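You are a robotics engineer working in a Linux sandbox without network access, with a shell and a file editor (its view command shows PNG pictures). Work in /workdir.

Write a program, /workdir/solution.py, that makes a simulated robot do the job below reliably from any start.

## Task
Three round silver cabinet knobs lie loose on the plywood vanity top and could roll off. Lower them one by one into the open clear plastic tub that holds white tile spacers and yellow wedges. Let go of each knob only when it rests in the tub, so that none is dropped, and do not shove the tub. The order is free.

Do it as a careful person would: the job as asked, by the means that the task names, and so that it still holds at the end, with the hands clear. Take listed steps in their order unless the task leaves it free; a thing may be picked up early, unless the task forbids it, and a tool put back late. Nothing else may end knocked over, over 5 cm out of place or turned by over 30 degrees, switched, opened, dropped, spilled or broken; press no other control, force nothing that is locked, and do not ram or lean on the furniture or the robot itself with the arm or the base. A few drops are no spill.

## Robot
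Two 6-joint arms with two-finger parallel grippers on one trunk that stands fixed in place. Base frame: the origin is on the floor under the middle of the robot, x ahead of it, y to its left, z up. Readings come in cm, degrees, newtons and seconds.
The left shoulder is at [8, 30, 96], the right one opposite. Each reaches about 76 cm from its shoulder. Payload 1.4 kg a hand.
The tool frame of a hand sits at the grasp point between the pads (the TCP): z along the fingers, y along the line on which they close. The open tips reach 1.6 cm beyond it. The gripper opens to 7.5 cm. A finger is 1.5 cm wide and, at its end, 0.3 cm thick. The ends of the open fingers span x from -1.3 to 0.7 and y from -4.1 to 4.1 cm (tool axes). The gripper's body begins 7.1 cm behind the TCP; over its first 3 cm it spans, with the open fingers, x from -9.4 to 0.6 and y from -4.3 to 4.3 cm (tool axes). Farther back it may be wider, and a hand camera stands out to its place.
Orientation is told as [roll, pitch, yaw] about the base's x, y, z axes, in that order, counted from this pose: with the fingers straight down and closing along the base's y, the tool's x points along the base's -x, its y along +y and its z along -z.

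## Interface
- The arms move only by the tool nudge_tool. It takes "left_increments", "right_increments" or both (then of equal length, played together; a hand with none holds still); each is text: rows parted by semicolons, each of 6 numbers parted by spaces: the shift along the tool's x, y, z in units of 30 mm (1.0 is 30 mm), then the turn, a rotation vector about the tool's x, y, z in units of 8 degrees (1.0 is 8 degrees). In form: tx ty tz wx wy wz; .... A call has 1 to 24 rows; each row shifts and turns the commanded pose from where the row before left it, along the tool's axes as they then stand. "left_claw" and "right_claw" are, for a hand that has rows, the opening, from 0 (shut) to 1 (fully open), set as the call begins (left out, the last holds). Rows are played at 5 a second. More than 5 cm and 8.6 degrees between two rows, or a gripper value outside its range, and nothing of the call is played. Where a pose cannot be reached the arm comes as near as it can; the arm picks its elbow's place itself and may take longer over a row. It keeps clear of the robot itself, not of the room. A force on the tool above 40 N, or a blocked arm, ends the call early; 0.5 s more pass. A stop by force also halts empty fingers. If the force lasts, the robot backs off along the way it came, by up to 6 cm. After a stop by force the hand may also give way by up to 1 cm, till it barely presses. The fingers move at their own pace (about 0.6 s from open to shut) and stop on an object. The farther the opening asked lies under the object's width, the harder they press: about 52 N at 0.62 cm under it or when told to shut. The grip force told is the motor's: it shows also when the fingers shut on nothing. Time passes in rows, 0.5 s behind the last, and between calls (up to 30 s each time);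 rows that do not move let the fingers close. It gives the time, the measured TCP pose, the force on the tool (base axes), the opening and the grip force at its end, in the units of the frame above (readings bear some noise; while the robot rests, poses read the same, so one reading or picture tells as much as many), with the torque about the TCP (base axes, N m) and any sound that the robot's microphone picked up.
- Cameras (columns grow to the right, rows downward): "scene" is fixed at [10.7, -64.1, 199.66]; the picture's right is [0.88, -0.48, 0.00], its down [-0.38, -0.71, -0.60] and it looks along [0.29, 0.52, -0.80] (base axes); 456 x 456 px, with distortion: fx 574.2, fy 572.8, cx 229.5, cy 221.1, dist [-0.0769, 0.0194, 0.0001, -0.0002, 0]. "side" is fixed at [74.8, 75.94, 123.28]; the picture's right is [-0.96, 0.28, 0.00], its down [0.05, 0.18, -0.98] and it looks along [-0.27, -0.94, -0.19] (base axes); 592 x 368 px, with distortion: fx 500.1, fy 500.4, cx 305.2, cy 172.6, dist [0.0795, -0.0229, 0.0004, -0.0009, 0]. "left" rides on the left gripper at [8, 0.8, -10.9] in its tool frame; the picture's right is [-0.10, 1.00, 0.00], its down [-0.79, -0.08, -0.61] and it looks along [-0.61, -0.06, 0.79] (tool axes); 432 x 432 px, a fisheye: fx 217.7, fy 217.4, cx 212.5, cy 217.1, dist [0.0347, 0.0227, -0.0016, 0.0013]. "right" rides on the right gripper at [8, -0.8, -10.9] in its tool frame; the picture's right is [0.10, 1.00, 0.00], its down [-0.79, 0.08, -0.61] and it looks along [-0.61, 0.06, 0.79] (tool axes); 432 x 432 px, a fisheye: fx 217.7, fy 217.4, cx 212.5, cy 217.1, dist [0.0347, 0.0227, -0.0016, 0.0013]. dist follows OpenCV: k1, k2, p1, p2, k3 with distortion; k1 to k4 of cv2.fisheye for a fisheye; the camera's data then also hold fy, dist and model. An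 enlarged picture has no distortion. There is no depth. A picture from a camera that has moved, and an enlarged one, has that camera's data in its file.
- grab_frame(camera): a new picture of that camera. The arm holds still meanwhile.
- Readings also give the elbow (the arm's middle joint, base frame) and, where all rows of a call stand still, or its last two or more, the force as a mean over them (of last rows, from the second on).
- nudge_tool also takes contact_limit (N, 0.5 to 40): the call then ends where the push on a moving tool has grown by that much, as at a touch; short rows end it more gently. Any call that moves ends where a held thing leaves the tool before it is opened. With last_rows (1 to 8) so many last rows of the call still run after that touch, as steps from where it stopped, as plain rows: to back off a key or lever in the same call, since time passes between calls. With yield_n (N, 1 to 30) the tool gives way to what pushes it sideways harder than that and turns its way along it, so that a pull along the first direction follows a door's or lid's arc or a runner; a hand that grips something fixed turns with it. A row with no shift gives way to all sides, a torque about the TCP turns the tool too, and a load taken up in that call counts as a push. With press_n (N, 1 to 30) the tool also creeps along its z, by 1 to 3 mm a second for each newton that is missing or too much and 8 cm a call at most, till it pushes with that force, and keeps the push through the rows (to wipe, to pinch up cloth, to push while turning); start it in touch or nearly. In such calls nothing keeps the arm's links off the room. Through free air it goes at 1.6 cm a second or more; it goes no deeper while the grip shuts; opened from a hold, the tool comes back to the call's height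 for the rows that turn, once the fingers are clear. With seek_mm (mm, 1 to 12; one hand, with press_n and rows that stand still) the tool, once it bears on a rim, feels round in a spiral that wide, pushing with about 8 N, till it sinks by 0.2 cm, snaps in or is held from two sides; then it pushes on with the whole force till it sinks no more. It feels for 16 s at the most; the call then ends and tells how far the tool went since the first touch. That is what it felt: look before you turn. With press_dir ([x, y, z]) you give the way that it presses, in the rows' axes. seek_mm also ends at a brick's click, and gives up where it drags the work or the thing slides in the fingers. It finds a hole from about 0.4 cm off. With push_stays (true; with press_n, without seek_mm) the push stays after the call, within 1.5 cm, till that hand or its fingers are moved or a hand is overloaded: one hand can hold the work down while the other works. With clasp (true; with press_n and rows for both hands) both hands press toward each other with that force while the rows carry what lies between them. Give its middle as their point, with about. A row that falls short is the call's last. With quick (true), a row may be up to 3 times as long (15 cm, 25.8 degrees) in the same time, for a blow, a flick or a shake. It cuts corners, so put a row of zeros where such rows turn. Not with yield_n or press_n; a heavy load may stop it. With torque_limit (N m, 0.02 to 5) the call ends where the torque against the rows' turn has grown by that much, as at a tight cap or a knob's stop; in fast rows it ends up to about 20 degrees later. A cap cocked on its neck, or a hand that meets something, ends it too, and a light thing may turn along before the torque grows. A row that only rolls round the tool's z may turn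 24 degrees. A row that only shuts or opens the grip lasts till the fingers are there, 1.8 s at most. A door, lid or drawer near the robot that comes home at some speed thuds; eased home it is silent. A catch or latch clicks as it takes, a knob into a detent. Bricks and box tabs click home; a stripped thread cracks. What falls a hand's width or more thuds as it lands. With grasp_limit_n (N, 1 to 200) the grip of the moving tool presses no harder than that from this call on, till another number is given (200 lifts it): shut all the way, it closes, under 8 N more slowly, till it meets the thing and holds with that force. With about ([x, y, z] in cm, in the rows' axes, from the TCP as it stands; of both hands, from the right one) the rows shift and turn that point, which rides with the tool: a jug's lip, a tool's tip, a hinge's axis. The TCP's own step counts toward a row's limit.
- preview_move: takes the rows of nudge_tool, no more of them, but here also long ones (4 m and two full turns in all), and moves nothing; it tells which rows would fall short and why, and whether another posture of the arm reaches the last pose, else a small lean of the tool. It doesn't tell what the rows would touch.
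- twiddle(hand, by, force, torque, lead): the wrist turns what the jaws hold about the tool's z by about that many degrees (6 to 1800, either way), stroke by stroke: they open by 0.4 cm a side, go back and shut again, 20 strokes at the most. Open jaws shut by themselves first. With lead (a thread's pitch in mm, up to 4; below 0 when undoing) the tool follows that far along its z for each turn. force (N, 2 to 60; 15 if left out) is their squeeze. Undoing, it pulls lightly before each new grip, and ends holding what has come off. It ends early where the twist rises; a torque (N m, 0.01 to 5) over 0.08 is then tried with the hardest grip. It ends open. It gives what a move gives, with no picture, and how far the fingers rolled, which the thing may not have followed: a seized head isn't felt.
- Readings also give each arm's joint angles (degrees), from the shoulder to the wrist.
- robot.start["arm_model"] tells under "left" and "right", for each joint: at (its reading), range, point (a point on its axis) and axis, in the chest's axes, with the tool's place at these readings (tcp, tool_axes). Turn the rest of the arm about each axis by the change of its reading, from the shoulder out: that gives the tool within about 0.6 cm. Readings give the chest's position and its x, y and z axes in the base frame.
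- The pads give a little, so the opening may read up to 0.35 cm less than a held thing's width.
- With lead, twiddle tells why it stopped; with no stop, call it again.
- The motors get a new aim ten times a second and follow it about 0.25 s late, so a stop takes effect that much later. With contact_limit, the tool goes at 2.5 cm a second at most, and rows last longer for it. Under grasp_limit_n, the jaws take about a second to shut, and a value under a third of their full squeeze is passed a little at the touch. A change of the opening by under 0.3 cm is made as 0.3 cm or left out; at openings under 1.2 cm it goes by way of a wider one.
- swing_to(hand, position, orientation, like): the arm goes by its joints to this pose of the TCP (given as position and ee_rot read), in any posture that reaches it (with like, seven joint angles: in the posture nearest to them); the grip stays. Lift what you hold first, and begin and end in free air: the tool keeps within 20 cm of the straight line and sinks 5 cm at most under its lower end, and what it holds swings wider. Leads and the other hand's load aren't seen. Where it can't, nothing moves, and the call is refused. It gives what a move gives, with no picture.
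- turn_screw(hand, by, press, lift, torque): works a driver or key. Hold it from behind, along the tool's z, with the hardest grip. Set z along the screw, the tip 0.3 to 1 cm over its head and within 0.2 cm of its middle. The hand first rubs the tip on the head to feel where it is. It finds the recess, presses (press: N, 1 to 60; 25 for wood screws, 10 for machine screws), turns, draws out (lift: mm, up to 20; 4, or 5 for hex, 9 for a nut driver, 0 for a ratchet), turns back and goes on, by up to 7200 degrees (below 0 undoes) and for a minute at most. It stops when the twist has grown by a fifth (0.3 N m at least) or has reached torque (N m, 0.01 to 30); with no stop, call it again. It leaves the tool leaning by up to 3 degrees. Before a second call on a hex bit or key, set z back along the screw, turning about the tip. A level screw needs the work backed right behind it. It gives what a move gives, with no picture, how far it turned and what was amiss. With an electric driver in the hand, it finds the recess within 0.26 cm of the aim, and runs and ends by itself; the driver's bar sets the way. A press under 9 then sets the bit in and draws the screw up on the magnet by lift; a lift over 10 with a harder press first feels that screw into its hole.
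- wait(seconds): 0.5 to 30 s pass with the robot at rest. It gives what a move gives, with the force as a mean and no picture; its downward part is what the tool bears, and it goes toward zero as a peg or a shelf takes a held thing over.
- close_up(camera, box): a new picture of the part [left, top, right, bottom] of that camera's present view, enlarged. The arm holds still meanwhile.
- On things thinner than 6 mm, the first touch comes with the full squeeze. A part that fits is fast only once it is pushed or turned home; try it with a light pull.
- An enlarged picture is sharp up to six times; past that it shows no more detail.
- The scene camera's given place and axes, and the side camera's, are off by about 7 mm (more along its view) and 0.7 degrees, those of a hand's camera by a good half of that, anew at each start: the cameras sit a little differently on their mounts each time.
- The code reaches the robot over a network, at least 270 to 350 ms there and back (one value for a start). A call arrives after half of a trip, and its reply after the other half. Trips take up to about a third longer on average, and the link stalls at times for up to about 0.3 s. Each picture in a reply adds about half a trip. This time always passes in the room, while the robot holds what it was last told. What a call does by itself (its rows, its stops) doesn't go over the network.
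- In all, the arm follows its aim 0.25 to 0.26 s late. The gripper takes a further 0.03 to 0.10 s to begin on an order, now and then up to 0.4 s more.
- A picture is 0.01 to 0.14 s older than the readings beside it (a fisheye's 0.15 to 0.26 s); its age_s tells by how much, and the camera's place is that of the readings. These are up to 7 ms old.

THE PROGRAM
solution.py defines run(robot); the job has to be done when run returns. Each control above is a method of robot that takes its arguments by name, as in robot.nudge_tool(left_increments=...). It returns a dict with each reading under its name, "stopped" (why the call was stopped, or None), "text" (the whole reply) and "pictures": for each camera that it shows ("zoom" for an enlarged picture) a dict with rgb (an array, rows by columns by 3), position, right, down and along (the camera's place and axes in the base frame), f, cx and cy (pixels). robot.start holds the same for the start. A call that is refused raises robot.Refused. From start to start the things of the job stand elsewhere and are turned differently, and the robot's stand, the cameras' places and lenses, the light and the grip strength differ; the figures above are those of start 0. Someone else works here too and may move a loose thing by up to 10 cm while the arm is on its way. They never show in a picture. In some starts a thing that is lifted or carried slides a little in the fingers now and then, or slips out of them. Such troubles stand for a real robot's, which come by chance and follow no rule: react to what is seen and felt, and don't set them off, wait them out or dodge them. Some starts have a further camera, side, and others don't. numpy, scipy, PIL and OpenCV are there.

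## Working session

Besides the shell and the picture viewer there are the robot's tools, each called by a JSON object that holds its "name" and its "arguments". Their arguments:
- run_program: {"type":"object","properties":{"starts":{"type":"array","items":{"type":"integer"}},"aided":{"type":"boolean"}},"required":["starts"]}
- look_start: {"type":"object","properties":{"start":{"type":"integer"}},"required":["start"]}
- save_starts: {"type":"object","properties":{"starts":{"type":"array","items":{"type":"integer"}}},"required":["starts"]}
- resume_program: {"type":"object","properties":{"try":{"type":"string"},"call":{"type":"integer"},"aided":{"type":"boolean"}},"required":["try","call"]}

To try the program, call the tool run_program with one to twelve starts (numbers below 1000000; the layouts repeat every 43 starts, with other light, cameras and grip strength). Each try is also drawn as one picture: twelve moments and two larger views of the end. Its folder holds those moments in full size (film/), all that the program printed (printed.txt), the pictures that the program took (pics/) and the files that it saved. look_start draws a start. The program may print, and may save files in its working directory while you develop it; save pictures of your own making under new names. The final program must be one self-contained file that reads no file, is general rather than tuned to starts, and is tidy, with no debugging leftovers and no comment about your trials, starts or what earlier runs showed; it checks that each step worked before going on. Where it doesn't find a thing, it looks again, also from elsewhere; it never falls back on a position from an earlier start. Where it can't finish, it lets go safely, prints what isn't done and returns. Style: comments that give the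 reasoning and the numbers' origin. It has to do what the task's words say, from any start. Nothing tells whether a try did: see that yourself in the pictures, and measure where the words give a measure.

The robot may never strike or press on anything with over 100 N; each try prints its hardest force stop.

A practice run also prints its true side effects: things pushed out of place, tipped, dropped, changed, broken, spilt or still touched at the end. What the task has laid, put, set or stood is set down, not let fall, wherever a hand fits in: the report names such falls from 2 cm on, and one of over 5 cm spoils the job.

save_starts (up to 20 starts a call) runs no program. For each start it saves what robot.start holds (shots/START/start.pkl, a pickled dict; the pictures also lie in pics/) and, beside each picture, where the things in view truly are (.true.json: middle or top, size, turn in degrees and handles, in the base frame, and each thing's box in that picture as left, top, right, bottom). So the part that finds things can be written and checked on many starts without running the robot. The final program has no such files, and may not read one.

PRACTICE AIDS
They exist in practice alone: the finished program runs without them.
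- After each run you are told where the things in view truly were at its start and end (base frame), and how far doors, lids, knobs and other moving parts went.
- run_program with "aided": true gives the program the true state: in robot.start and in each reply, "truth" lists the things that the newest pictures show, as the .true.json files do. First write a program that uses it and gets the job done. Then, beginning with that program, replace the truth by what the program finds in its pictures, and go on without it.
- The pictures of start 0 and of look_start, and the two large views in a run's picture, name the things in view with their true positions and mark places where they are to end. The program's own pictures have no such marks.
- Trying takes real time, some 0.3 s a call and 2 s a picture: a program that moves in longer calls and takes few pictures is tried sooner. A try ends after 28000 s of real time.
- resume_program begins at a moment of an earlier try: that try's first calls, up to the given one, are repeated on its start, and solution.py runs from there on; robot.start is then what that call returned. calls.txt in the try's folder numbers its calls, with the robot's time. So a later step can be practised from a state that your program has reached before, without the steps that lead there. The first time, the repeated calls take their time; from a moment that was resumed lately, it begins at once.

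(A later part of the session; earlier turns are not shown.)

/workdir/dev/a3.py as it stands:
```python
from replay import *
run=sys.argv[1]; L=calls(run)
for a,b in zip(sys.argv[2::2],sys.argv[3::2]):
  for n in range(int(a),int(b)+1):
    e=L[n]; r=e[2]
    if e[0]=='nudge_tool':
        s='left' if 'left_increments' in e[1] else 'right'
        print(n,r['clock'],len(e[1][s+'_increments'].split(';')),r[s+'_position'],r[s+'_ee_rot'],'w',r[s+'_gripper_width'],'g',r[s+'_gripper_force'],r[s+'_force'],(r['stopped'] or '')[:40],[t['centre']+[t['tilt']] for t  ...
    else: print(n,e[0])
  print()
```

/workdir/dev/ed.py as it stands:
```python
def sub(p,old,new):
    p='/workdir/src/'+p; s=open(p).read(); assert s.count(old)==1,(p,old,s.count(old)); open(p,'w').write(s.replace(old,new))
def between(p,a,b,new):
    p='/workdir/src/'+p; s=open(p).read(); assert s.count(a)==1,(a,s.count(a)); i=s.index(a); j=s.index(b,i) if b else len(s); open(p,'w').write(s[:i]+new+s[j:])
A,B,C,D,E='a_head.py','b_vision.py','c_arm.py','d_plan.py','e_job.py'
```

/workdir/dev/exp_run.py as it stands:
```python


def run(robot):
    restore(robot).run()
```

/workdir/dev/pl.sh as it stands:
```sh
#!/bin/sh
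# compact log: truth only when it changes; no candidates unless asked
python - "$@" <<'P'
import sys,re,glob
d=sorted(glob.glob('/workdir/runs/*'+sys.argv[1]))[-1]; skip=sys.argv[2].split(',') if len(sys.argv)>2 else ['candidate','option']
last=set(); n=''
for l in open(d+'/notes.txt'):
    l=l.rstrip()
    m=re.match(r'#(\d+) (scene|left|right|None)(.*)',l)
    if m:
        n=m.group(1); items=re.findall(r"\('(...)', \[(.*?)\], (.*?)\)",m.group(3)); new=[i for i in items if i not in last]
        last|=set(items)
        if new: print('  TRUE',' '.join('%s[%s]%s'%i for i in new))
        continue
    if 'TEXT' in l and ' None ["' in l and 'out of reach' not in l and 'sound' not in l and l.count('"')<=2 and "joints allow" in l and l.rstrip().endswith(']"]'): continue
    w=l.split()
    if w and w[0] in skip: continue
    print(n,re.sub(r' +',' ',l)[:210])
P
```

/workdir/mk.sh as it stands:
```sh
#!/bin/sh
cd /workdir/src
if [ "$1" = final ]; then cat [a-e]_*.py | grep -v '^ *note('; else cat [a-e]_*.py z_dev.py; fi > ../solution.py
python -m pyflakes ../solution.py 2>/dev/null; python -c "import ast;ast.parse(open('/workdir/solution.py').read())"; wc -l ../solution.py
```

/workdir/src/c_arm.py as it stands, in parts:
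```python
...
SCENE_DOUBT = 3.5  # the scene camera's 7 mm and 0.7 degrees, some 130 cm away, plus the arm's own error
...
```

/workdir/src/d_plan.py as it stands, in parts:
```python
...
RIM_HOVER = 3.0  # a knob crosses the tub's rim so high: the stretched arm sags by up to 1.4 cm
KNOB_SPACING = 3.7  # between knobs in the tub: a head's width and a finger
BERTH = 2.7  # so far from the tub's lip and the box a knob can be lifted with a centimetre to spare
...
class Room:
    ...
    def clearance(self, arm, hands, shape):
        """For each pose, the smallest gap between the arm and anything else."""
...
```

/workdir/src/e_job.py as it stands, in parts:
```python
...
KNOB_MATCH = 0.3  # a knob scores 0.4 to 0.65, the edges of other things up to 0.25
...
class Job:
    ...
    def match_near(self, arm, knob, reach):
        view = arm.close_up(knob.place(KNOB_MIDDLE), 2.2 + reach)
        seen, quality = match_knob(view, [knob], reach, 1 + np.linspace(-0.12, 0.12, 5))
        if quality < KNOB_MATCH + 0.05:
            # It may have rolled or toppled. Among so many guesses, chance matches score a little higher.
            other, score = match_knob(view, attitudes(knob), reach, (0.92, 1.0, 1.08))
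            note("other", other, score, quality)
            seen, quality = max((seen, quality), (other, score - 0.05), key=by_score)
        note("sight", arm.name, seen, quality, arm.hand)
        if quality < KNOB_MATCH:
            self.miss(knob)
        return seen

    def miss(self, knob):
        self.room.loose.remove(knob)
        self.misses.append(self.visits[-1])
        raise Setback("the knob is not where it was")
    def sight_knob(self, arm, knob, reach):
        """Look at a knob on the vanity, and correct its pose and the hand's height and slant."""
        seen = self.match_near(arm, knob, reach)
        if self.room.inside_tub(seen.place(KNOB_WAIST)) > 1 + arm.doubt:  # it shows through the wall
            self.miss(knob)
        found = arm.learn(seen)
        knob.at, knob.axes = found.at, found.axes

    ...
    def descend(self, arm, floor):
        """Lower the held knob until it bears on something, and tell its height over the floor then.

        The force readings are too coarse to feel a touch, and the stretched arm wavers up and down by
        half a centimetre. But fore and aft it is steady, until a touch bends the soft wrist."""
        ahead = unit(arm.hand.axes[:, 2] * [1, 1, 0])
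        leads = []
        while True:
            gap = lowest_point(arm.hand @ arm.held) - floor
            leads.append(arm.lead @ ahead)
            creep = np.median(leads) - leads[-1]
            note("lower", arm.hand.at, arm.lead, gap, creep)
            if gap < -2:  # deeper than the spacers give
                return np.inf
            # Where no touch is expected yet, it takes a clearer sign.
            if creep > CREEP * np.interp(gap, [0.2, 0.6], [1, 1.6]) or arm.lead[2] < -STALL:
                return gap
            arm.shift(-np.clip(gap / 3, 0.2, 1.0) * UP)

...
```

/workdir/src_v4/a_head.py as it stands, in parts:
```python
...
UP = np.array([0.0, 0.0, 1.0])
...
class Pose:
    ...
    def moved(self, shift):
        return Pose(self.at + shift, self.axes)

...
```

View /workdir/runs/034_start48/film.png

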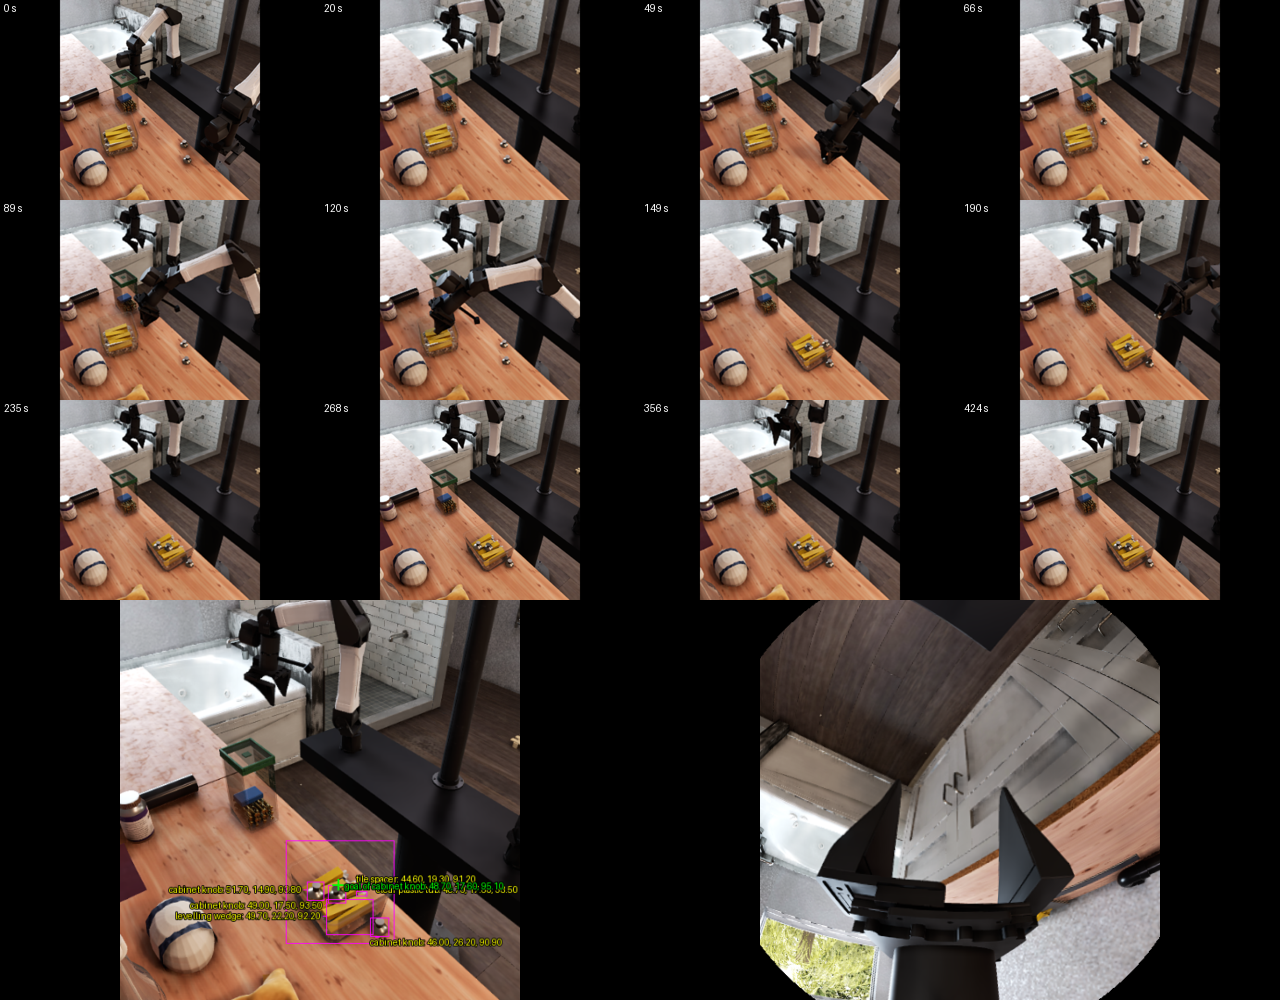

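```bash
cd /workdir/dev; export OMP_NUM_THREADS=1; ./pl.sh 034_start48 candidate,ways,task,mount | cut -c1-190 | sed -n '30,80p'; python a3.py 034_start48 84 98 | cut -c1-220
```

```text
50  learnt [-0.62 -0.74 1.32] [ 3.18 -4.73 -3.75]
51  sight left <[47.77 -1.28 89.6 ] yaw-0 ax[-0.2 -0.4]> 0.60 <[47.58 -2.14 95.68] h-25 t48.7>
51  pick left <[47.72 -1.3 89.6 ] h-22 t42.5> 2.39
54  sight left <[47.85 -1.11 89.71] yaw-0 ax[0.3 0.1]> 0.56 <[47.85 -1.66 92.94] h-23 t45.7>
57  sight left <[47.64 -1.18 89.63] yaw-0 ax[-0. 0.3]> 0.58 <[47.99 -1.08 91.38] h-23 t44.3>
64  sight left <[47.51 -1.39 89.68] yaw-0 ax[0.1 0.2]> 0.50 <[47.56 -1.07 89.87] h-20 t42.2>
64  rim [-0.2 -0.3 -0.11] [0.08 0.3 0.19] [-0.28 -0.57 -1.42]
64  shut 3.00
64  shut 2.95
  TRUE cab[47.4, -2.1, 92.8]2
70  held [-0.05 -0.01 -0.31] 0.29 0.32 2.95
70  drop [ 0. -0. 2.93] <[61.38 1.67 92.79] h-17 t47.5> <[ 61.29 1.71 100.66] h-18 t54.8> 0.73
70  via left <[ 47.76 -1.8 100.66] h-21 t44.5>
70  via left <[ 53.7 4.23 100.66] h-18 t54.8>
  TRUE cab[52.8, 4.0, 101.6]11
73  held [-0.03 -0.02 -0.32] 0.38 0.27 2.95
74  tub sight <[60.92 0.99 89.02] yaw159 ax[ 0.8 -1.5]> 0.63 <[61.16 1.73 89.6 ] yaw164 ax[0. 0.]> <[ 53.43 4.17 100.09] h-18 t53.5> 1.50
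74  learnt [-0.51 0.23 1.54] [ 3.55 -5.74 -4.36]
74  drop [ 0. -0. 2.93] <[61.39 1.62 92.79] h-27 t47.5> <[ 61.31 1.67 100.67] h-27 t55.0> 0.51
74  via left <[ 61.31 1.67 100.67] h-27 t55.0>
  TRUE cab[60.0, 0.7, 101.7]11
77  tub sight <[61.75 2.04 89.74] yaw158 ax[0.1 1. ]> 0.66 <[61.16 1.73 89.6 ] yaw159 ax[0. 0.]> <[ 61.13 1.6 100.81] h-27 t54.6> 0.85
77  learnt [-1.12 -0.23 1.39] [ 3.11 -5.48 -3.78]
77  drop [ 0. -0. 2.93] <[61.39 1.62 92.79] h-27 t47.5> <[ 61.31 1.67 100.67] h-27 t55.0> 0.51
  TRUE cab[60.9, 1.3, 98.7]8
80  tub sight <[61.27 1.62 89.7 ] yaw158 ax[0.4 0.4]> 0.64 <[61.16 1.73 89.6 ] yaw158 ax[0. 0.]> <[61.52 1.61 97.84] h-27 t51.9> 0.00
80  learnt [-1.28 -0.17 1.29] [ 2.82 -5.61 -3.46]
  TRUE cab[60.9, 1.3, 96.4]6
83  tub sight <[61.14 1.62 89.71] yaw158 ax[0.3 0.3]> 0.68 <[61.16 1.73 89.6 ] yaw158 ax[0. 0.]> <[61.39 1.6 95.55] h-27 t50.1> 0.00
83  learnt [-1.28 -0.08 1.19] [ 2.62 -5.68 -3.24]
84  held [-0.05 -0.02 -0.29] 0.63 0.27 2.92
84  lower [61.39 1.69 95.45] [ 0.24 0.14 -0. ] 2.57 0.00
84  lower [61.25 1.88 94.06] [ 0.36 -0.03 0.53] 1.23 -0.09
84  lower [61.21 1.89 93.57] [ 0.38 -0.02 0.61] 0.75 -0.02
84  lower [61.35 1.85 93.76] [0.23 0.02 0.16] 0.93 0.07
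84  lower [61.25 1.94 92.94] [ 0.31 -0.06 0.67] 0.14 0.00
84  lower [61.51 1.81 93.01] [0.04 0.07 0.41] 0.19 0.25
  TRUE cab[61.0, 1.4, 93.6]7
93  stowed <[61.37 1.86 92.84] yaw-6 ax[-5. 1.8]> <[61.26 1.91 92.35] yaw0 ax[ 4.8 -2.6]> 0.51
94  look 0
94  via left <[18. 50.79 96.1 ] h60 t5.0>
  TRUE cab[40.9, 18.5, 90.9]0 cle[48.7, 17.7, 93.5]177.0 cab[48.9, 17.5, 93.5]7 cab[46.0, 26.2, 90.8]0
98  box <[ 48.75 -14.25 89.6 ] yaw95 ax[0. 0.]> 0.73
99  tub scene <[48.91 17.76 89.6 ] yaw177 ax[0. 0.]> 0.52
99  stayed 0.00 18.50
110  pick left <[41.14 18.84 89.6 ] h-3 t50.0> 0.55
110  via left <[39.56 18.72 98.6 ] h-5 t59.2>
113  tub sight <[48.58 17.57 88.86] yaw172 ax[-0.5 -2.7]> 0.69 <[48.91 17.76 89.6 ] yaw177 ax[0. 0.]> <[39.47 18.81 98.78] h-5 t58.9> 1.50
113  learnt [-0.88 0.49 1.94] [ 3.85 -5.39 -5.08]
114  sight left <[40.67 19.7 89.82] yaw-0 ax[-0.5 -0.3]> 0.51 <[39.87 19.38 99.53] h-6 t58.7>
114  learnt [-0.4 -0.32 1.73] [ 3.99 -4.98 -5.32]
84 close_up
85 122.8 2 [61.96, 2.11, 94.52] [6.1, -42.4, -31.8] w 2.92 g 32.1 [-7.7, 3.1, -2.6]  [[41.7, 18.3, 90.8, 0], [60.9, 1.4, 95.4, 5], [46.2, 24.6, 90.9, 0]]
86 123.8 1 [61.94, 2.11, 94.03] [6.0, -41.8, -31.9] w 2.92 g 32.3 [-8.2, 3.7, -2.6]  [[41.7, 18.3, 90.8, 0], [60.8, 1.4, 94.9, 4], [46.2, 24.6, 90.9, 0]]
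87 124.8 1 [62.06, 2.08, 94.22] [6.0, -42.4, -31.9] w 2.92 g 32.0 [7.8, -4.6, 1.9]  [[41.7, 18.3, 90.8, 0], [60.8, 1.5, 94.5, 4], [46.2, 24.6, 90.9, 0]]
88 126.3 1 [61.99, 2.15, 93.41] [6.1, -41.2, -31.7] w 2.88 g 34.6 [-10.3, 4.8, -3.0]  [[41.7, 18.3, 90.8, 0], [60.7, 1.5, 94.0, 4], [46.2, 24.6, 90.9, 0]]
89 127.3 1 [62.23, 2.03, 93.47] [6.2, -42.1, -31.8] w 2.88 g 34.4 [3.5, -1.6, -0.1]  [[41.7, 18.3, 90.8, 0], [60.8, 1.4, 93.8, 5], [46.2, 24.6, 90.9, 0]]
90 128.7 2 [62.24, 2.01, 93.23] [6.1, -41.4, -31.8] w 3.88 g 0.0 [7.5, -5.0, 2.7]  [[41.7, 18.3, 90.8, 0], [61.0, 1.4, 93.6, 7], [46.2, 24.6, 90.9, 0]]
91 131.2 8 [61.93, 2.26, 100.93] [7.0, -48.7, -32.4] w 3.88 g 0.0 [0.2, 0.3, 0.0]  [[41.7, 18.3, 90.8, 0], [61.0, 1.4, 93.6, 7], [46.2, 24.6, 90.9, 0]]
92 close_up
93 close_up
94 close_up
95 137.2 14 [43.38, 23.71, 98.96] [-6.3, -27.4, 12.5] w 3.88 g 0.2 [2.4, -1.5, -1.0]  [[40.9, 18.5, 90.8, 0], [48.9, 17.5, 93.5, 7], [46.0, 26.2, 90.8, 0]]
96 140.7 14 [19.87, 51.2, 96.63] [2.6, 0.4, 56.9] w 3.88 g 0.1 [-2.4, -3.0, 0.0]  [[40.9, 18.5, 90.9, 0], [48.9, 17.5, 93.5, 7], [46.0, 26.2, 90.8, 0]]
97 grab_frame
98 close_up
```

```bash
cd /workdir/dev; export OMP_NUM_THREADS=1; cat sp.py; ls ../runs/034_start48/film; python sp.py 3 034_start48 93 94
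```

```text
from lib import *
import sys
def calls(run):
    d=sorted(glob.glob('/workdir/runs/*'+run))[-1]
    return [e for e in pickle.load(open(d+'/log.pkl','rb')) if e[0]!='note']
if __name__=='__main__':
    ims=[]; run=None
    for a in sys.argv[2:]:
        if 'start' in a: L=calls(a); run=a; continue
        for p in L[int(a)][2]['pictures'].values():
            im=cv2.resize(np.ascontiguousarray(p['rgb']),(480,480)); cv2.putText(im,run+' #'+a,(5,20),0,0.6,(0,255,0),2); ims.append(im)
    save('a.png',tile(ims,int(sys.argv[1])))
00_0s.png
01_20s.png
02_49s.png
03_66s.png
04_89s.png
05_120s.png
06_149s.png
07_190s.png
08_235s.png
09_268s.png
10_356s.png
11_424s.png
```

```bash
cd /workdir/dev; export OMP_NUM_THREADS=1; python sp.py 3 034_start48 171 178 179; python a3.py 034_start48 175 177 | cut -c1-220;  ./pl.sh 034_start48 lower,mount | cut -c1-220 | grep -A12 '^171 *tub'
```

```text
175 243.6 2 [19.57, 51.82, 96.1] [2.5, 0.3, 56.4] w 4.6 g 0.0 [-1.9, -2.0, -1.5]  [[51.7, 14.9, 93.8, 7], [49.0, 17.5, 93.5, 7], [46.0, 26.2, 90.9, 0]]
176 248.4 20 [33.56, 40.35, 97.34] [-8.3, -23.6, -14.6] w 4.6 g 0.0 [-3.5, -1.8, -2.9]  [[51.7, 14.9, 93.8, 7], [49.0, 17.5, 93.5, 7], [46.0, 26.2, 90.9, 0]]
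177 253.0 19 [47.57, 30.28, 98.7] [16.9, -39.1, -98.9] w 4.6 g 0.1 [-8.1, -2.7, -3.5]  [[51.7, 14.9, 93.8, 7], [49.0, 17.5, 93.5, 7], [46.0, 26.2, 90.9, 0]]

171  tub scene <[48.95 17.75 89.6 ] yaw177 ax[0. 0.]> 0.47
171  stayed 31.62 0.00
172  candidate scene <[78.57 -7.29 91.22] h-80 t69.4> 0.12
173  candidate scene <[ 78.29 -17.57 91.22] h-161 t69.4> 0.08
174  candidate scene <[46.1 26.56 89.6 ] yaw-0 ax[ 0. -0.]> 0.55
174  ways <[46.1 26.56 89.6 ] yaw-0 ax[ 0. -0.]> [('left', None, -0.01), ('right', None, -inf), ('left', 0, -inf), ('right', 0, -inf)]
174  task <[46.1 26.56 89.6 ] yaw-0 ax[ 0. -0.]> left None [-3.75 -2.4 3.08] 1 48.14
174  pick left <[46.11 26.52 89.6 ] h-87 t47.5> 0.58
174  via left <[47.03 29.07 98.6 ] h-79 t47.1>
178  tub sight <[48.14 16.86 89.81] yaw166 ax[-1.2 -1.4]> 0.18 <[48.91 17.76 89.6 ] yaw171 ax[0. 0.]> <[46.84 29.31 98.84] h-79 t46.5> 1.50
179  other <[44.89 24.87 92.58] h-128 t5.1> 0.30 0.14
179  sight left <[44.89 24.87 92.58] h-128 t5.1> 0.25 <[46.84 29.31 98.84] h-79 t46.5>
179 >> Setback: the knob is not where it was.
```

View /workdir/v/a.png

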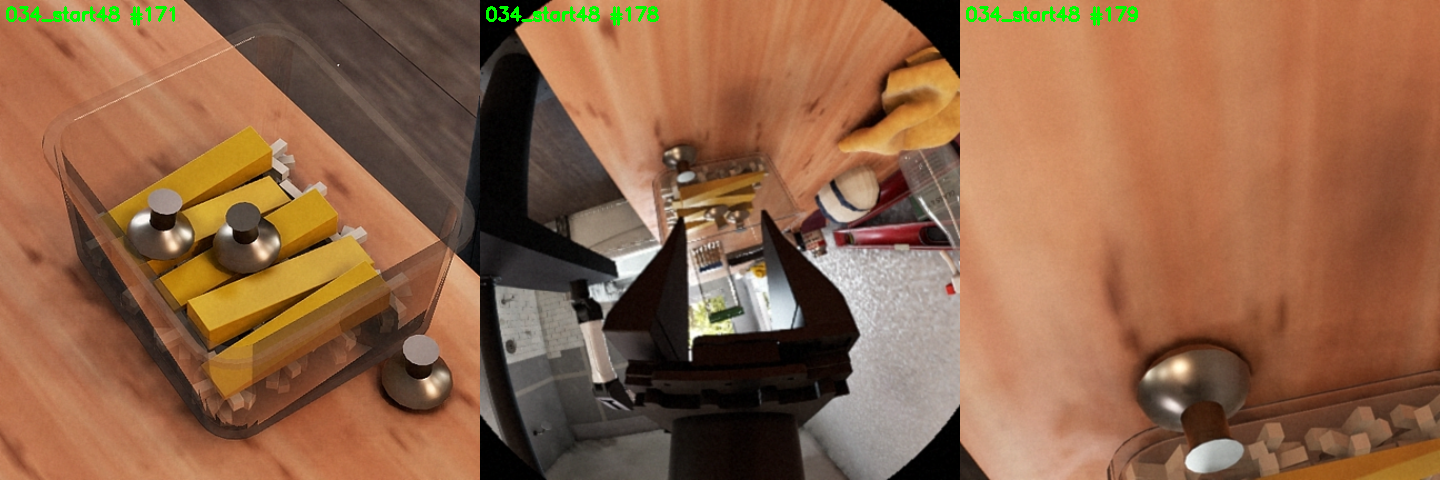

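```bash
cd /workdir/dev; export OMP_NUM_THREADS=1; cat > e44.py <<'E'
from ed import *
sub(D,'''            return np.inf
        return 2 * np.sum(np.maximum(wanted - gaps, 0) ** 2)
''','''            return np.inf
        stretch = np.linalg.norm((leg.at - arm.linkage.base)[:, :2], axis=1)
        sunk = leg.moved(-np.outer(np.clip(stretch[0] - stretch, 0, DIP), UP))
        return 2 * np.sum(np.maximum(wanted - np.minimum(gaps, room.clearance(arm, sunk, shape)), 0) ** 2)
''')
sub(D,'''KNOB_SPACING = 3.7''','''DIP = 3.0  # while it is drawn back, the joints' friction and lag let a hand sink so far below its line
KNOB_SPACING = 3.7''')
sub(E,'''        if quality < KNOB_MATCH:
            self.miss(knob)
        return seen

    def miss(self, knob):
''','''        if quality < KNOB_MATCH:
            self.miss(arm, knob)
        return seen

    def miss(self, arm, knob):
        arm.doubt = SCENE_DOUBT  # the hand may as well be out of place as the knob
''')
sub(E,'''# it shows through the wall
            self.miss(knob)''','''# it shows through the wall
            self.miss(arm, knob)''')
E
python e44.py; cd ..; ./mk.sh; cd dev;  python mkexp.py 034_start48 94 exp_run.py
```

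```text
1702 ../solution.py
Setback: a knob slipped out of the fingers.
Setback: the left arm stopped: stopped in row 3 (left hand): the held thing left the tool; the commanded pose is now the measured one.
8800 dict_keys(['tub', 'box', 'loose', 'stowed'])
```

{"name": "resume_program", "arguments": {"try": "034_start48", "call": 94, "aided": true}}

```text
start 48: the program ran to its end; ended at 285 s after 112 calls; force stops 0; side effects: none; picture: runs/035_start48/film.png
truly, at the start (base frame, cm): cabinet knob middle [41.7, 18.3, 90.8], turned 120.0 degrees; clear plastic tub middle [61.0, 1.3, 93.5], turned 163.0 degrees; cabinet knob middle [47.6, -1.6, 90.8], turned 155.0 degrees; cabinet knob middle [45.5, 24.5, 90.8], turned 164.0 degrees; construction screw middle [45.9, -14.5, 90.4], turned -88.0 degrees; construction screw middle [45.9, -14.5, 91.2], turned 92.0 degrees; construction screw middle [45.9, -14.5, 92.0], turned -88.0 degrees; construction screw middle [45.9, -14.5, 92.8], turned 91.0 degrees; construction screw middle [47.0, -15.1, 90.4], turned 92.0 degrees; construction screw middle [47.0, -15.1, 91.2], turned -88.0 degrees; construction screw middle [45.9, -14.5, 93.6], turned -88.0 degrees; construction screw middle [47.0, -15.1, 92.0], turned 92.0 degrees; construction screw middle [47.0, -15.1, 92.8], turned -88.0 degrees; construction screw middle [47.0, -15.1, 93.6], turned 91.0 degrees; bit holder middle [48.6, -16.5, 94.7], turned -88.0 degrees; construction screw middle [48.0, -14.4, 90.4], turned -89.0 degrees
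truly, at the end (base frame, cm): cabinet knob middle [64.6, 2.8, 94.0], turned 130.0 degrees; clear plastic tub middle [61.0, 1.3, 93.5], turned 163.0 degrees; cabinet knob middle [61.0, 1.5, 93.6], turned 144.0 degrees; cabinet knob middle [63.5, -1.8, 93.9], turned 125.0 degrees
truly, parts that move: left chest top drawer slides from 0 (shut) to 412 (open) mm: 0 at the start, 0 to 0 on the way, 0 at the end; screw box lid turns from 0 (shut) to 168 (open) degrees: -0 at the start, -0 to -0 on the way, -0 at the end
3 of 3 knobs were set down in the tub.
```

```bash
cd /workdir/dev; export OMP_NUM_THREADS=1; ./pl.sh 035_start48 candidate,lower,mount,ways,task,sight,learnt,tub,pick,shut,rim | cut -c1-170 | head -70; cat dist.py
```

```text
  TRUE cab[41.7, 18.3, 90.8]0 cle[61.0, 1.3, 93.5]163.0 cab[61.0, 1.4, 93.6]7 cab[46.2, 24.6, 90.9]0
2  box <[ 49. -14. 89.6] yaw85 ax[0. 0.]> 0.41
3  stayed 23.44 0.00
7  via left <[ 56.96 4.21 105.6 ] h-27 t54.3>
7  via left <[42.32 18.46 95.6 ] h-18 t49.6>
  TRUE cab[41.7, 18.3, 92.7]3
23  held [-0.28 0.01 -0.13] 1.00 0.44 3.02
23  drop [-3. -2.4 2.98] <[64.92 2.82 93.05] h-7 t56.5> <[ 64.82 2.88 100.87] h-9 t63.2> 0.72
23  via left <[ 48. 8.62 100.87] h-9 t63.2>
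23  via left <[ 56.91 4.08 100.87] h-9 t63.2>
  TRUE cab[55.5, 3.8, 102.8]24
26  held [-0.28 0.02 -0.13] 0.10 0.33 3.02
27  drop [-3. -2.4 2.98] <[64.92 2.87 93.08] h-7 t58.0> <[ 64.81 2.93 100.9 ] h-9 t64.7> 0.62
27  via left <[ 64.81 2.93 100.9 ] h-9 t64.7>
  TRUE cab[63.7, 2.3, 102.0]24
29  drop [-3. -2.4 2.98] <[64.93 2.85 93.08] h-7 t58.0> <[ 64.82 2.91 100.9 ] h-9 t64.7> 0.63
  TRUE cab[64.5, 2.8, 99.1]22
  TRUE cab[64.5, 2.8, 97.2]20
35  held [-0.26 0. -0.15] 0.53 0.38 3.02
  TRUE cab[64.6, 2.8, 94.0]7 cab[61.0, 1.5, 93.6]7
49  stowed <[65.19 2.98 93.12] yaw11 ax[-17.8 3.8]> <[64.94 2.88 92.79] yaw0 ax[-6.7 2.6]> 0.38
50  look 0
50  via left <[ 55.81 7.27 105.5 ] h-9 t64.3>
50  via left <[18. 50.79 96.1 ] h60 t5.0>
56  box <[ 48.75 -14.25 89.6 ] yaw95 ax[0. 0.]> 0.74
57  stayed 18.06 0.00
58  via left <[46.77 24.92 95.6 ] h-7 t48.8>
  TRUE cab[46.2, 24.5, 92.3]2
75  held [-0.23 0. -0.13] 0.30 0.36 2.83
75  drop [-3. 2.4 3.26] <[63.18 -1.65 93.34] h-37 t55.0> <[ 63.07 -1.59 100.88] h-36 t61.7> 1.20
75  via left <[ 50.61 13.15 102.88] h-36 t61.7>
75  via left <[ 56.63 3.16 100.88] h-36 t61.7>
  TRUE cab[55.0, 3.2, 102.4]21
78  held [-0.17 0.01 -0.2 ] 0.54 0.34 2.83
79  drop [-3. 2.4 3.26] <[63.25 -1.74 93.37] h-37 t56.5> <[ 63.13 -1.68 100.91] h-36 t63.2> 1.12
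79  via left <[ 63.13 -1.68 100.91] h-36 t63.2>
  TRUE cab[62.4, -2.1, 102.0]22
81  drop [-3. 2.4 3.26] <[63.28 -1.72 93.37] h-37 t56.5> <[ 63.16 -1.66 100.91] h-36 t63.2> 1.12
  TRUE cab[62.9, -2.3, 99.2]20
  TRUE cab[63.3, -1.7, 97.1]18
87  held [-0.18 -0. -0.2 ] 0.28 0.33 2.83
  TRUE cab[63.5, -1.8, 93.9]7
102  stowed <[63.53 -1.6 92.94] yaw-30 ax[-12.9 9.4]> <[63.34 -1.44 92.72] yaw0 ax[-6.9 2.1]> 0.32
103  look 0
103  via left <[ 52.19 11.53 105.4 ] h-36 t62.7>
103  via left <[18. 50.79 96.1 ] h60 t5.0>
110  box <[ 48.75 -14.25 89.6 ] yaw95 ax[0. 0.]> 0.74
111  stayed 12.81 0.00
112 >> 3 of 3 knobs were set down in the tub.
from replay import *
import re
from scipy.optimize import linear_sum_assignment as lsa
for run in sys.argv[1:]:
    L=calls(run); first={}; last={}
    for e in L:
        T=e[2].get('truth') or []
        for n in ('levelling wedge','clear plastic tub','screw box','orange rag'):
            ts=[t for t in T if t['name']==n]
            if ts and len(ts)>=len(first.get(n,[])):
                if len(ts)>len(first.get(n,[])): first[n]=ts
                last[n]=ts
    out=[]
    for n in first:
        a=np.array([t['centre'] for t in first[n]]); b=np.array([t['centre'] for t in last[n]]); D=np.linalg.norm(a[:,None]-b,axis=-1); i,j=lsa(D)
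        out.append(n.split()[-1]+' '+' '.join('%.1f/%d/%d'%(D[p,q],(last[n][q].get('yaw',0)-first[n][p].get('yaw',0)+180)%360-180,last[n][q].get('tilt',0)) for p,q in zip(i,j)))
    print(run,' | '.join(out))
```

```bash
cd /workdir; ./mk.sh; rm -rf src_v5; cp -r src src_v5
```

```text
1702 ../solution.py
```

{"name": "run_program", "arguments": {"starts": [44,45,46,47,49,50,51,53], "aided": true}}

```text
start 44: the program ran to its end; ended at 337 s after 214 calls; force stops 0; side effects: none; picture: runs/036_start44/film.png
truly, at the start (base frame, cm): cabinet knob middle [56.1, 27.4, 90.8], turned 81.0 degrees; clear plastic tub middle [61.5, 0.7, 93.5], turned -90.0 degrees; cabinet knob middle [50.3, -3.7, 90.8], turned -38.0 degrees; cabinet knob middle [47.3, 20.5, 90.8], turned 98.0 degrees; construction screw middle [45.9, -19.5, 90.4], turned -88.0 degrees; construction screw middle [45.9, -19.5, 91.2], turned 92.0 degrees; construction screw middle [45.9, -19.5, 92.0], turned -88.0 degrees; construction screw middle [45.9, -19.5, 92.8], turned 91.0 degrees; construction screw middle [47.0, -20.1, 90.4], turned 92.0 degrees; construction screw middle [45.9, -19.5, 93.6], turned -88.0 degrees; construction screw middle [47.0, -20.1, 91.2], turned -88.0 degrees; construction screw middle [47.0, -20.1, 92.0], turned 92.0 degrees; construction screw middle [47.0, -20.1, 92.8], turned -88.0 degrees; construction screw middle [47.0, -20.1, 93.6], turned 91.0 degrees; construction screw middle [48.0, -19.4, 90.4], turned -89.0 degrees; construction screw middle [48.0, -19.4, 91.2], turned 92.0 degrees
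truly, at the end (base frame, cm): cabinet knob middle [64.0, -2.0, 92.2], turned 66.0 degrees; clear plastic tub middle [61.5, 0.7, 93.5], turned -90.0 degrees; cabinet knob middle [63.0, 0.4, 92.5], turned 97.0 degrees; cabinet knob middle [64.2, 2.7, 93.2], turned 73.0 degrees; construction screw middle [45.9, -19.5, 93.6], turned -88.0 degrees; construction screw middle [45.9, -19.5, 92.8], turned 91.0 degrees; construction screw middle [45.9, -19.5, 92.0], turned -88.0 degrees; construction screw middle [47.0, -20.1, 93.6], turned 91.0 degrees; construction screw middle [45.9, -19.5, 91.2], turned 92.0 degrees; bit holder middle [48.6, -21.5, 94.7], turned -88.0 degrees; construction screw middle [47.0, -20.1, 92.8], turned -88.0 degrees; construction screw middle [45.9, -19.5, 90.4], turned -88.0 degrees; construction screw middle [47.0, -20.1, 92.0], turned 92.0 degrees; construction screw middle [47.0, -20.1, 91.2], turned -88.0 degrees; construction screw middle [47.0, -20.1, 90.4], turned 92.0 degrees; screw box middle [48.5, -19.7, 98.0], turned -88.0 degrees
truly, parts that move: screw box lid turns from 0 (shut) to 168 (open) degrees: -0 at the start, -0 to -0 on the way, -0 at the end; left chest top drawer slides from 0 (shut) to 412 (open) mm: 0 at the start, 0 to 0 on the way, 0 at the end
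Setback: the fingers did not close squarely on the knob.
Setback: the knob is not where it was.
3 of 3 knobs were set down in the tub.

start 45: the program ran to its end; ended at 294 s after 195 calls; force stops 0; side effects: none; picture: runs/036_start45/film.png
truly, at the start (base frame, cm): cabinet knob middle [58.4, 26.0, 90.8], turned 142.0 degrees; clear plastic tub middle [61.2, 5.4, 93.5], turned 14.0 degrees; cabinet knob middle [47.2, -10.0, 90.8], turned 82.0 degrees; cabinet knob middle [49.2, 7.1, 90.8], turned 167.0 degrees; construction screw middle [45.9, -19.5, 90.4], turned -88.0 degrees; construction screw middle [45.9, -19.5, 91.2], turned 92.0 degrees; construction screw middle [45.9, -19.5, 92.0], turned -88.0 degrees; construction screw middle [45.9, -19.5, 92.8], turned 91.0 degrees; construction screw middle [45.9, -19.5, 93.6], turned -88.0 degrees; construction screw middle [47.0, -20.1, 90.4], turned 92.0 degrees; construction screw middle [47.0, -20.1, 91.2], turned -88.0 degrees; construction screw middle [47.0, -20.1, 92.0], turned 92.0 degrees; construction screw middle [47.0, -20.1, 92.8], turned -88.0 degrees; construction screw middle [47.0, -20.1, 93.6], turned 91.0 degrees; construction screw middle [48.0, -19.4, 90.4], turned -89.0 degrees; construction screw middle [48.0, -19.4, 91.2], turned 92.0 degrees
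truly, at the end (base frame, cm): cabinet knob middle [64.2, 6.5, 93.9], turned 147.0 degrees; clear plastic tub middle [61.3, 5.5, 93.5], turned 14.0 degrees; cabinet knob middle [60.4, 7.2, 93.6], turned 125.0 degrees; cabinet knob middle [63.9, 3.1, 93.7], turned 153.0 degrees; construction screw middle [45.9, -19.5, 93.6], turned -88.0 degrees; construction screw middle [47.0, -20.1, 93.6], turned 91.0 degrees; bit holder middle [48.6, -21.5, 94.7], turned -88.0 degrees; screw box middle [48.5, -19.7, 98.0], turned -88.0 degrees; construction screw middle [48.0, -19.4, 93.6], turned -89.0 degrees; construction screw middle [49.0, -20.0, 93.6], turned 92.0 degrees; screw box lid middle [48.5, -19.7, 107.3], turned to -0.0 degrees (shut 0.0, open 168.0); construction screw middle [50.0, -19.3, 93.6], turned -88.0 degrees; construction screw middle [51.1, -19.9, 93.6], turned 92.0 degrees
truly, parts that move: screw box lid turns from 0 (shut) to 168 (open) degrees: -0 at the start, -0 to -0 on the way, -0 at the end
Setback: the knob is not where it was.
3 of 3 knobs were set down in the tub.

start 46: the program ran to its end; ended at 366 s after 234 calls; force stops 0; side effects: none; picture: runs/036_start46/film.png
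truly, at the start (base frame, cm): cabinet knob middle [55.8, 34.2, 90.8], turned 157.0 degrees; clear plastic tub middle [59.2, 7.9, 93.5], turned 57.0 degrees; cabinet knob middle [42.8, 0.5, 90.8], turned 61.0 degrees; cabinet knob middle [43.0, 9.7, 90.8], turned 39.0 degrees; construction screw middle [45.9, -14.5, 90.4], turned -88.0 degrees; construction screw middle [45.9, -14.5, 91.2], turned 92.0 degrees; construction screw middle [45.9, -14.5, 92.0], turned -88.0 degrees; construction screw middle [45.9, -14.5, 92.8], turned 91.0 degrees; construction screw middle [47.0, -15.1, 90.4], turned 92.0 degrees; construction screw middle [47.0, -15.1, 91.2], turned -88.0 degrees; construction screw middle [45.9, -14.5, 93.6], turned -88.0 degrees; construction screw middle [47.0, -15.1, 92.0], turned 92.0 degrees; construction screw middle [47.0, -15.1, 92.8], turned -88.0 degrees; construction screw middle [47.0, -15.1, 93.6], turned 91.0 degrees; bit holder middle [48.6, -16.5, 94.7], turned -88.0 degrees; construction screw middle [48.0, -14.4, 90.4], turned -89.0 degrees
truly, at the end (base frame, cm): cabinet knob middle [57.0, 7.7, 93.7], turned 112.0 degrees; clear plastic tub middle [59.2, 7.9, 93.5], turned 57.0 degrees; cabinet knob middle [60.7, 10.4, 93.8], turned 45.0 degrees; cabinet knob middle [59.9, 4.7, 93.9], turned 17.0 degrees; construction screw middle [45.9, -14.5, 93.6], turned -88.0 degrees; construction screw middle [45.9, -14.5, 92.8], turned 91.0 degrees; bit holder middle [48.6, -16.5, 94.7], turned -88.0 degrees; construction screw middle [47.0, -15.1, 93.6], turned 91.0 degrees; construction screw middle [45.9, -14.5, 92.0], turned -88.0 degrees; construction screw middle [47.0, -15.1, 92.8], turned -88.0 degrees; construction screw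 middle [45.9, -14.5, 91.2], turned 92.0 degrees; construction screw middle [47.0, -15.1, 92.0], turned 92.0 degrees; construction screw middle [45.9, -14.5, 90.4], turned -88.0 degrees; construction screw middle [47.0, -15.1, 91.2], turned -88.0 degrees; construction screw middle [47.0, -15.1, 90.4], turned 92.0 degrees
truly, parts that move: left chest top drawer slides from 0 (shut) to 412 (open) mm: 0 at the start, 0 to 0 on the way, 0 at the end; screw box lid turns from 0 (shut) to 168 (open) degrees: -0 at the start, -0 to -0 on the way, -0 at the end
Setback: the knob is not where it was.
Setback: a knob slipped out of the fingers.
3 of 3 knobs were set down in the tub.

start 47: the program ran to its end; ended at 333 s after 207 calls; force stops 0; side effects: none; picture: runs/036_start47/film.png
truly, at the start (base frame, cm): cabinet knob middle [51.5, 26.7, 90.8], turned 65.0 degrees; clear plastic tub middle [54.1, -3.4, 93.5], turned -60.0 degrees; cabinet knob middle [39.5, -9.0, 90.8], turned -176.0 degrees; cabinet knob middle [47.0, 15.2, 90.8], turned -141.0 degrees; construction screw middle [40.9, -19.5, 90.4], turned -88.0 degrees; construction screw middle [40.9, -19.5, 91.2], turned 92.0 degrees; construction screw middle [42.0, -20.1, 90.4], turned 92.0 degrees; construction screw middle [40.9, -19.5, 92.0], turned -88.0 degrees; construction screw middle [42.0, -20.1, 91.2], turned -88.0 degrees; construction screw middle [42.0, -20.1, 92.0], turned 92.0 degrees; construction screw middle [40.9, -19.5, 92.8], turned 91.0 degrees; construction screw middle [42.0, -20.1, 92.8], turned -88.0 degrees; construction screw middle [40.9, -19.5, 93.6], turned -88.0 degrees; construction screw middle [42.0, -20.1, 93.6], turned 91.0 degrees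; bit holder middle [43.6, -21.5, 94.7], turned -88.0 degrees; construction screw middle [43.0, -19.4, 91.2], turned 92.0 degrees
truly, at the end (base frame, cm): cabinet knob middle [57.1, -4.4, 93.5], turned 35.0 degrees; clear plastic tub middle [54.1, -3.4, 93.5], turned -60.0 degrees; cabinet knob middle [52.1, -4.4, 93.6], turned -87.0 degrees; cabinet knob middle [55.1, -0.6, 93.7], turned -135.0 degrees; bit holder middle [43.6, -21.5, 94.7], turned -88.0 degrees; construction screw middle [40.9, -19.5, 93.6], turned -88.0 degrees; construction screw middle [40.9, -19.5, 92.8], turned 91.0 degrees; construction screw middle [42.0, -20.1, 93.6], turned 91.0 degrees; construction screw middle [40.9, -19.5, 92.0], turned -88.0 degrees; construction screw middle [42.0, -20.1, 92.8], turned -88.0 degrees; construction screw middle [40.9, -19.5, 91.2], turned 92.0 degrees; construction screw middle [42.0, -20.1, 92.0], turned 92.0 degrees; construction screw middle [42.0, -20.1, 91.2], turned -88.0 degrees; construction screw middle [40.9, -19.5, 90.4], turned -88.0 degrees; construction screw middle [42.0, -20.1, 90.4], turned 92.0 degrees; screw box middle [43.5, -19.7, 98.0], turned -88.0 degrees
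truly, parts that move: left chest top drawer slides from 0 (shut) to 412 (open) mm: 0 at the start, 0 to 0 on the way, 0 at the end; screw box lid turns from 0 (shut) to 168 (open) degrees: -0 at the start, -0 to -0 on the way, -0 at the end
Setback: the knob may have been moved.
3 of 3 knobs were set down in the tub.

start 49: the program ran to its end; ended at 337 s after 243 calls; force stops 0; side effects: none; picture: runs/036_start49/film.png
truly, at the start (base frame, cm): cabinet knob middle [56.9, 24.5, 90.8], turned -23.0 degrees; clear plastic tub middle [66.4, -0.1, 93.5], turned -77.0 degrees; cabinet knob middle [53.6, -7.6, 90.8], turned -135.0 degrees; cabinet knob middle [48.6, 18.8, 90.8], turned 131.0 degrees; construction screw middle [50.9, -19.5, 90.4], turned -88.0 degrees; construction screw middle [50.9, -19.5, 91.2], turned 92.0 degrees; construction screw middle [50.9, -19.5, 92.0], turned -88.0 degrees; construction screw middle [52.0, -20.1, 90.4], turned 92.0 degrees; construction screw middle [50.9, -19.5, 92.8], turned 91.0 degrees; construction screw middle [52.0, -20.1, 91.2], turned -88.0 degrees; construction screw middle [52.0, -20.1, 92.0], turned 92.0 degrees; construction screw middle [50.9, -19.5, 93.6], turned -88.0 degrees; construction screw middle [52.0, -20.1, 92.8], turned -88.0 degrees; construction screw middle [52.0, -20.1, 93.6], turned 91.0 degrees; construction screw middle [53.0, -19.4, 90.4], turned -89.0 degrees; construction screw middle [53.0, -19.4, 91.2], turned 92.0 degrees
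truly, at the end (base frame, cm): cabinet knob middle [69.8, -0.2, 93.7], turned -60.0 degrees; clear plastic tub middle [66.4, -0.1, 93.5], turned -77.0 degrees; cabinet knob middle [58.6, -11.7, 90.8], turned -131.0 degrees; cabinet knob middle [66.8, 0.0, 93.6], turned 98.0 degrees; construction screw middle [50.9, -19.5, 93.6], turned -88.0 degrees; construction screw middle [50.9, -19.5, 92.8], turned 91.0 degrees; construction screw middle [50.9, -19.5, 92.0], turned -88.0 degrees; construction screw middle [50.9, -19.5, 91.2], turned 92.0 degrees; construction screw middle [52.0, -20.1, 93.6], turned 91.0 degrees; construction screw middle [50.9, -19.5, 90.4], turned -88.0 degrees; construction screw middle [52.0, -20.1, 92.8], turned -88.0 degrees; construction screw middle [52.0, -20.1, 92.0], turned 92.0 degrees; bit holder middle [53.6, -21.5, 94.7], turned -88.0 degrees; construction screw middle [52.0, -20.1, 91.2], turned -88.0 degrees; construction screw middle [52.0, -20.1, 90.4], turned 92.0 degrees
truly, parts that move: left chest top drawer slides from 0 (shut) to 412 (open) mm: 0 at the start, 0 to 0 on the way, 0 at the end; screw box lid turns from 0 (shut) to 168 (open) degrees: -0 at the start, -0 to -0 on the way, -0 at the end
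Setback: the knob is not where it was.
2 of 3 knobs were set down in the tub.
Not done: a knob is still on the vanity, at x 58, y -14.

start 50: the program ran to its end; ended at 284 s after 197 calls; force stops 0; side effects: none; picture: runs/036_start50/film.png
truly, at the start (base frame, cm): cabinet knob middle [53.6, 18.9, 90.8], turned 24.0 degrees; clear plastic tub middle [65.4, 9.4, 93.5], turned -175.0 degrees; cabinet knob middle [59.5, -4.7, 90.8], turned 55.0 degrees; cabinet knob middle [54.0, 2.8, 90.8], turned 103.0 degrees; construction screw middle [50.9, -14.5, 90.4], turned -88.0 degrees; construction screw middle [50.9, -14.5, 91.2], turned 92.0 degrees; construction screw middle [52.0, -15.1, 90.4], turned 92.0 degrees; construction screw middle [50.9, -14.5, 92.0], turned -88.0 degrees; construction screw middle [52.0, -15.1, 91.2], turned -88.0 degrees; construction screw middle [50.9, -14.5, 92.8], turned 91.0 degrees; construction screw middle [52.0, -15.1, 92.0], turned 92.0 degrees; construction screw middle [50.9, -14.5, 93.6], turned -88.0 degrees; construction screw middle [52.0, -15.1, 92.8], turned -88.0 degrees; construction screw middle [52.0, -15.1, 93.6], turned 91.0 degrees; bit holder middle [53.6, -16.5, 94.7], turned -88.0 degrees; construction screw middle [53.0, -14.4, 90.4], turned -89.0 degrees
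truly, at the end (base frame, cm): cabinet knob middle [68.3, 13.7, 93.5], turned 41.0 degrees; clear plastic tub middle [65.4, 9.4, 93.5], turned -176.0 degrees; cabinet knob middle [65.7, 9.5, 93.5], turned 74.0 degrees; cabinet knob middle [68.3, 7.0, 93.8], turned 96.0 degrees
truly, parts that move: screw box lid turns from 0 (shut) to 168 (open) degrees: -0 at the start, -0 to -0 on the way, -0 at the end
3 of 3 knobs were set down in the tub.

start 51: the program ran to its end; ended at 283 s after 188 calls; force stops 0; side effects: none; picture: runs/036_start51/film.png
truly, at the start (base frame, cm): cabinet knob middle [43.8, 33.9, 90.8], turned -117.0 degrees; clear plastic tub middle [59.7, 6.2, 93.5], turned 47.0 degrees; cabinet knob middle [44.2, -4.3, 90.8], turned 9.0 degrees; cabinet knob middle [41.9, 10.3, 90.8], turned 125.0 degrees; construction screw middle [45.9, -14.5, 90.4], turned -88.0 degrees; construction screw middle [45.9, -14.5, 91.2], turned 92.0 degrees; construction screw middle [45.9, -14.5, 92.0], turned -88.0 degrees; construction screw middle [45.9, -14.5, 92.8], turned 91.0 degrees; construction screw middle [47.0, -15.1, 90.4], turned 92.0 degrees; construction screw middle [47.0, -15.1, 91.2], turned -88.0 degrees; construction screw middle [45.9, -14.5, 93.6], turned -88.0 degrees; construction screw middle [47.0, -15.1, 92.0], turned 92.0 degrees; construction screw middle [47.0, -15.1, 92.8], turned -88.0 degrees; construction screw middle [47.0, -15.1, 93.6], turned 91.0 degrees; bit holder middle [48.6, -16.5, 94.7], turned -88.0 degrees; construction screw middle [48.0, -14.4, 92.8], turned 92.0 degrees
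truly, at the end (base frame, cm): cabinet knob middle [60.3, 3.4, 93.8], turned -178.0 degrees; clear plastic tub middle [59.7, 6.2, 93.5], turned 47.0 degrees; cabinet knob middle [57.9, 6.6, 93.6], turned 31.0 degrees; cabinet knob middle [62.1, 8.3, 93.9], turned 107.0 degrees
truly, parts that move: screw box lid turns from 0 (shut) to 168 (open) degrees: -0 at the start, -0 to -0 on the way, -0 at the end; left chest top drawer slides from 0 (shut) to 412 (open) mm: 0 at the start, 0 to 0 on the way, 0 at the end
3 of 3 knobs were set down in the tub.

start 53: the program ran to its end; ended at 497 s after 289 calls; force stops 0; side effects: none; picture: runs/036_start53/film.png
truly, at the start (base frame, cm): cabinet knob middle [56.1, 14.7, 90.8], turned 154.0 degrees; clear plastic tub middle [55.8, 1.8, 93.5], turned -104.0 degrees; cabinet knob middle [43.6, -14.0, 90.8], turned -5.0 degrees; cabinet knob middle [50.4, 13.2, 90.8], turned -89.0 degrees; construction screw middle [40.9, -24.5, 90.4], turned -88.0 degrees; construction screw middle [40.9, -24.5, 91.2], turned 92.0 degrees; construction screw middle [40.9, -24.5, 92.0], turned -88.0 degrees; construction screw middle [42.0, -25.1, 90.4], turned 92.0 degrees; construction screw middle [40.9, -24.5, 92.8], turned 91.0 degrees; construction screw middle [42.0, -25.1, 91.2], turned -88.0 degrees; construction screw middle [42.0, -25.1, 92.0], turned 92.0 degrees; construction screw middle [40.9, -24.5, 93.6], turned -88.0 degrees; construction screw middle [42.0, -25.1, 92.8], turned -88.0 degrees; construction screw middle [42.0, -25.1, 93.6], turned 91.0 degrees; bit holder middle [43.6, -26.5, 94.7], turned -88.0 degrees; construction screw middle [43.0, -24.4, 92.0], turned -88.0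 degrees
truly, at the end (base frame, cm): cabinet knob middle [58.6, 2.8, 93.6], turned 161.0 degrees; clear plastic tub middle [55.8, 1.8, 93.5], turned -104.0 degrees; cabinet knob middle [55.1, 1.9, 93.4], turned 141.0 degrees; cabinet knob middle [60.3, -1.4, 93.8], turned -42.0 degrees; construction screw middle [40.9, -24.5, 93.6], turned -88.0 degrees; construction screw middle [40.9, -24.5, 92.8], turned 91.0 degrees; construction screw middle [40.9, -24.5, 92.0], turned -88.0 degrees; bit holder middle [43.6, -26.5, 94.7], turned -88.0 degrees; construction screw middle [42.0, -25.1, 93.6], turned 91.0 degrees; construction screw middle [42.0, -25.1, 92.8], turned -88.0 degrees; construction screw middle [42.0, -25.1, 90.4], turned 92.0 degrees; screw box middle [43.5, -24.7, 98.0], turned -88.0 degrees; construction screw middle [43.0, -24.4, 93.6], turned -89.0 degrees; construction screw middle [43.0, -24.4, 92.0], turned -88.0 degrees; construction screw middle [44.0, -25.0, 93.6], turned 92.0 degrees; construction screw middle [44.0, -25.0, 92.8], turned -88.0 degrees
truly, parts that move: screw box lid turns from 0 (shut) to 168 (open) degrees: -0 at the start, -0 to -0 on the way, -0 at the end
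Setback: a knob slipped out of the fingers.
Setback: the knob is not where it was.
Setback: a knob slipped out of the fingers.
Setback: the knob did not come to rest on the wedges.
3 of 3 knobs were set down in the tub.
```

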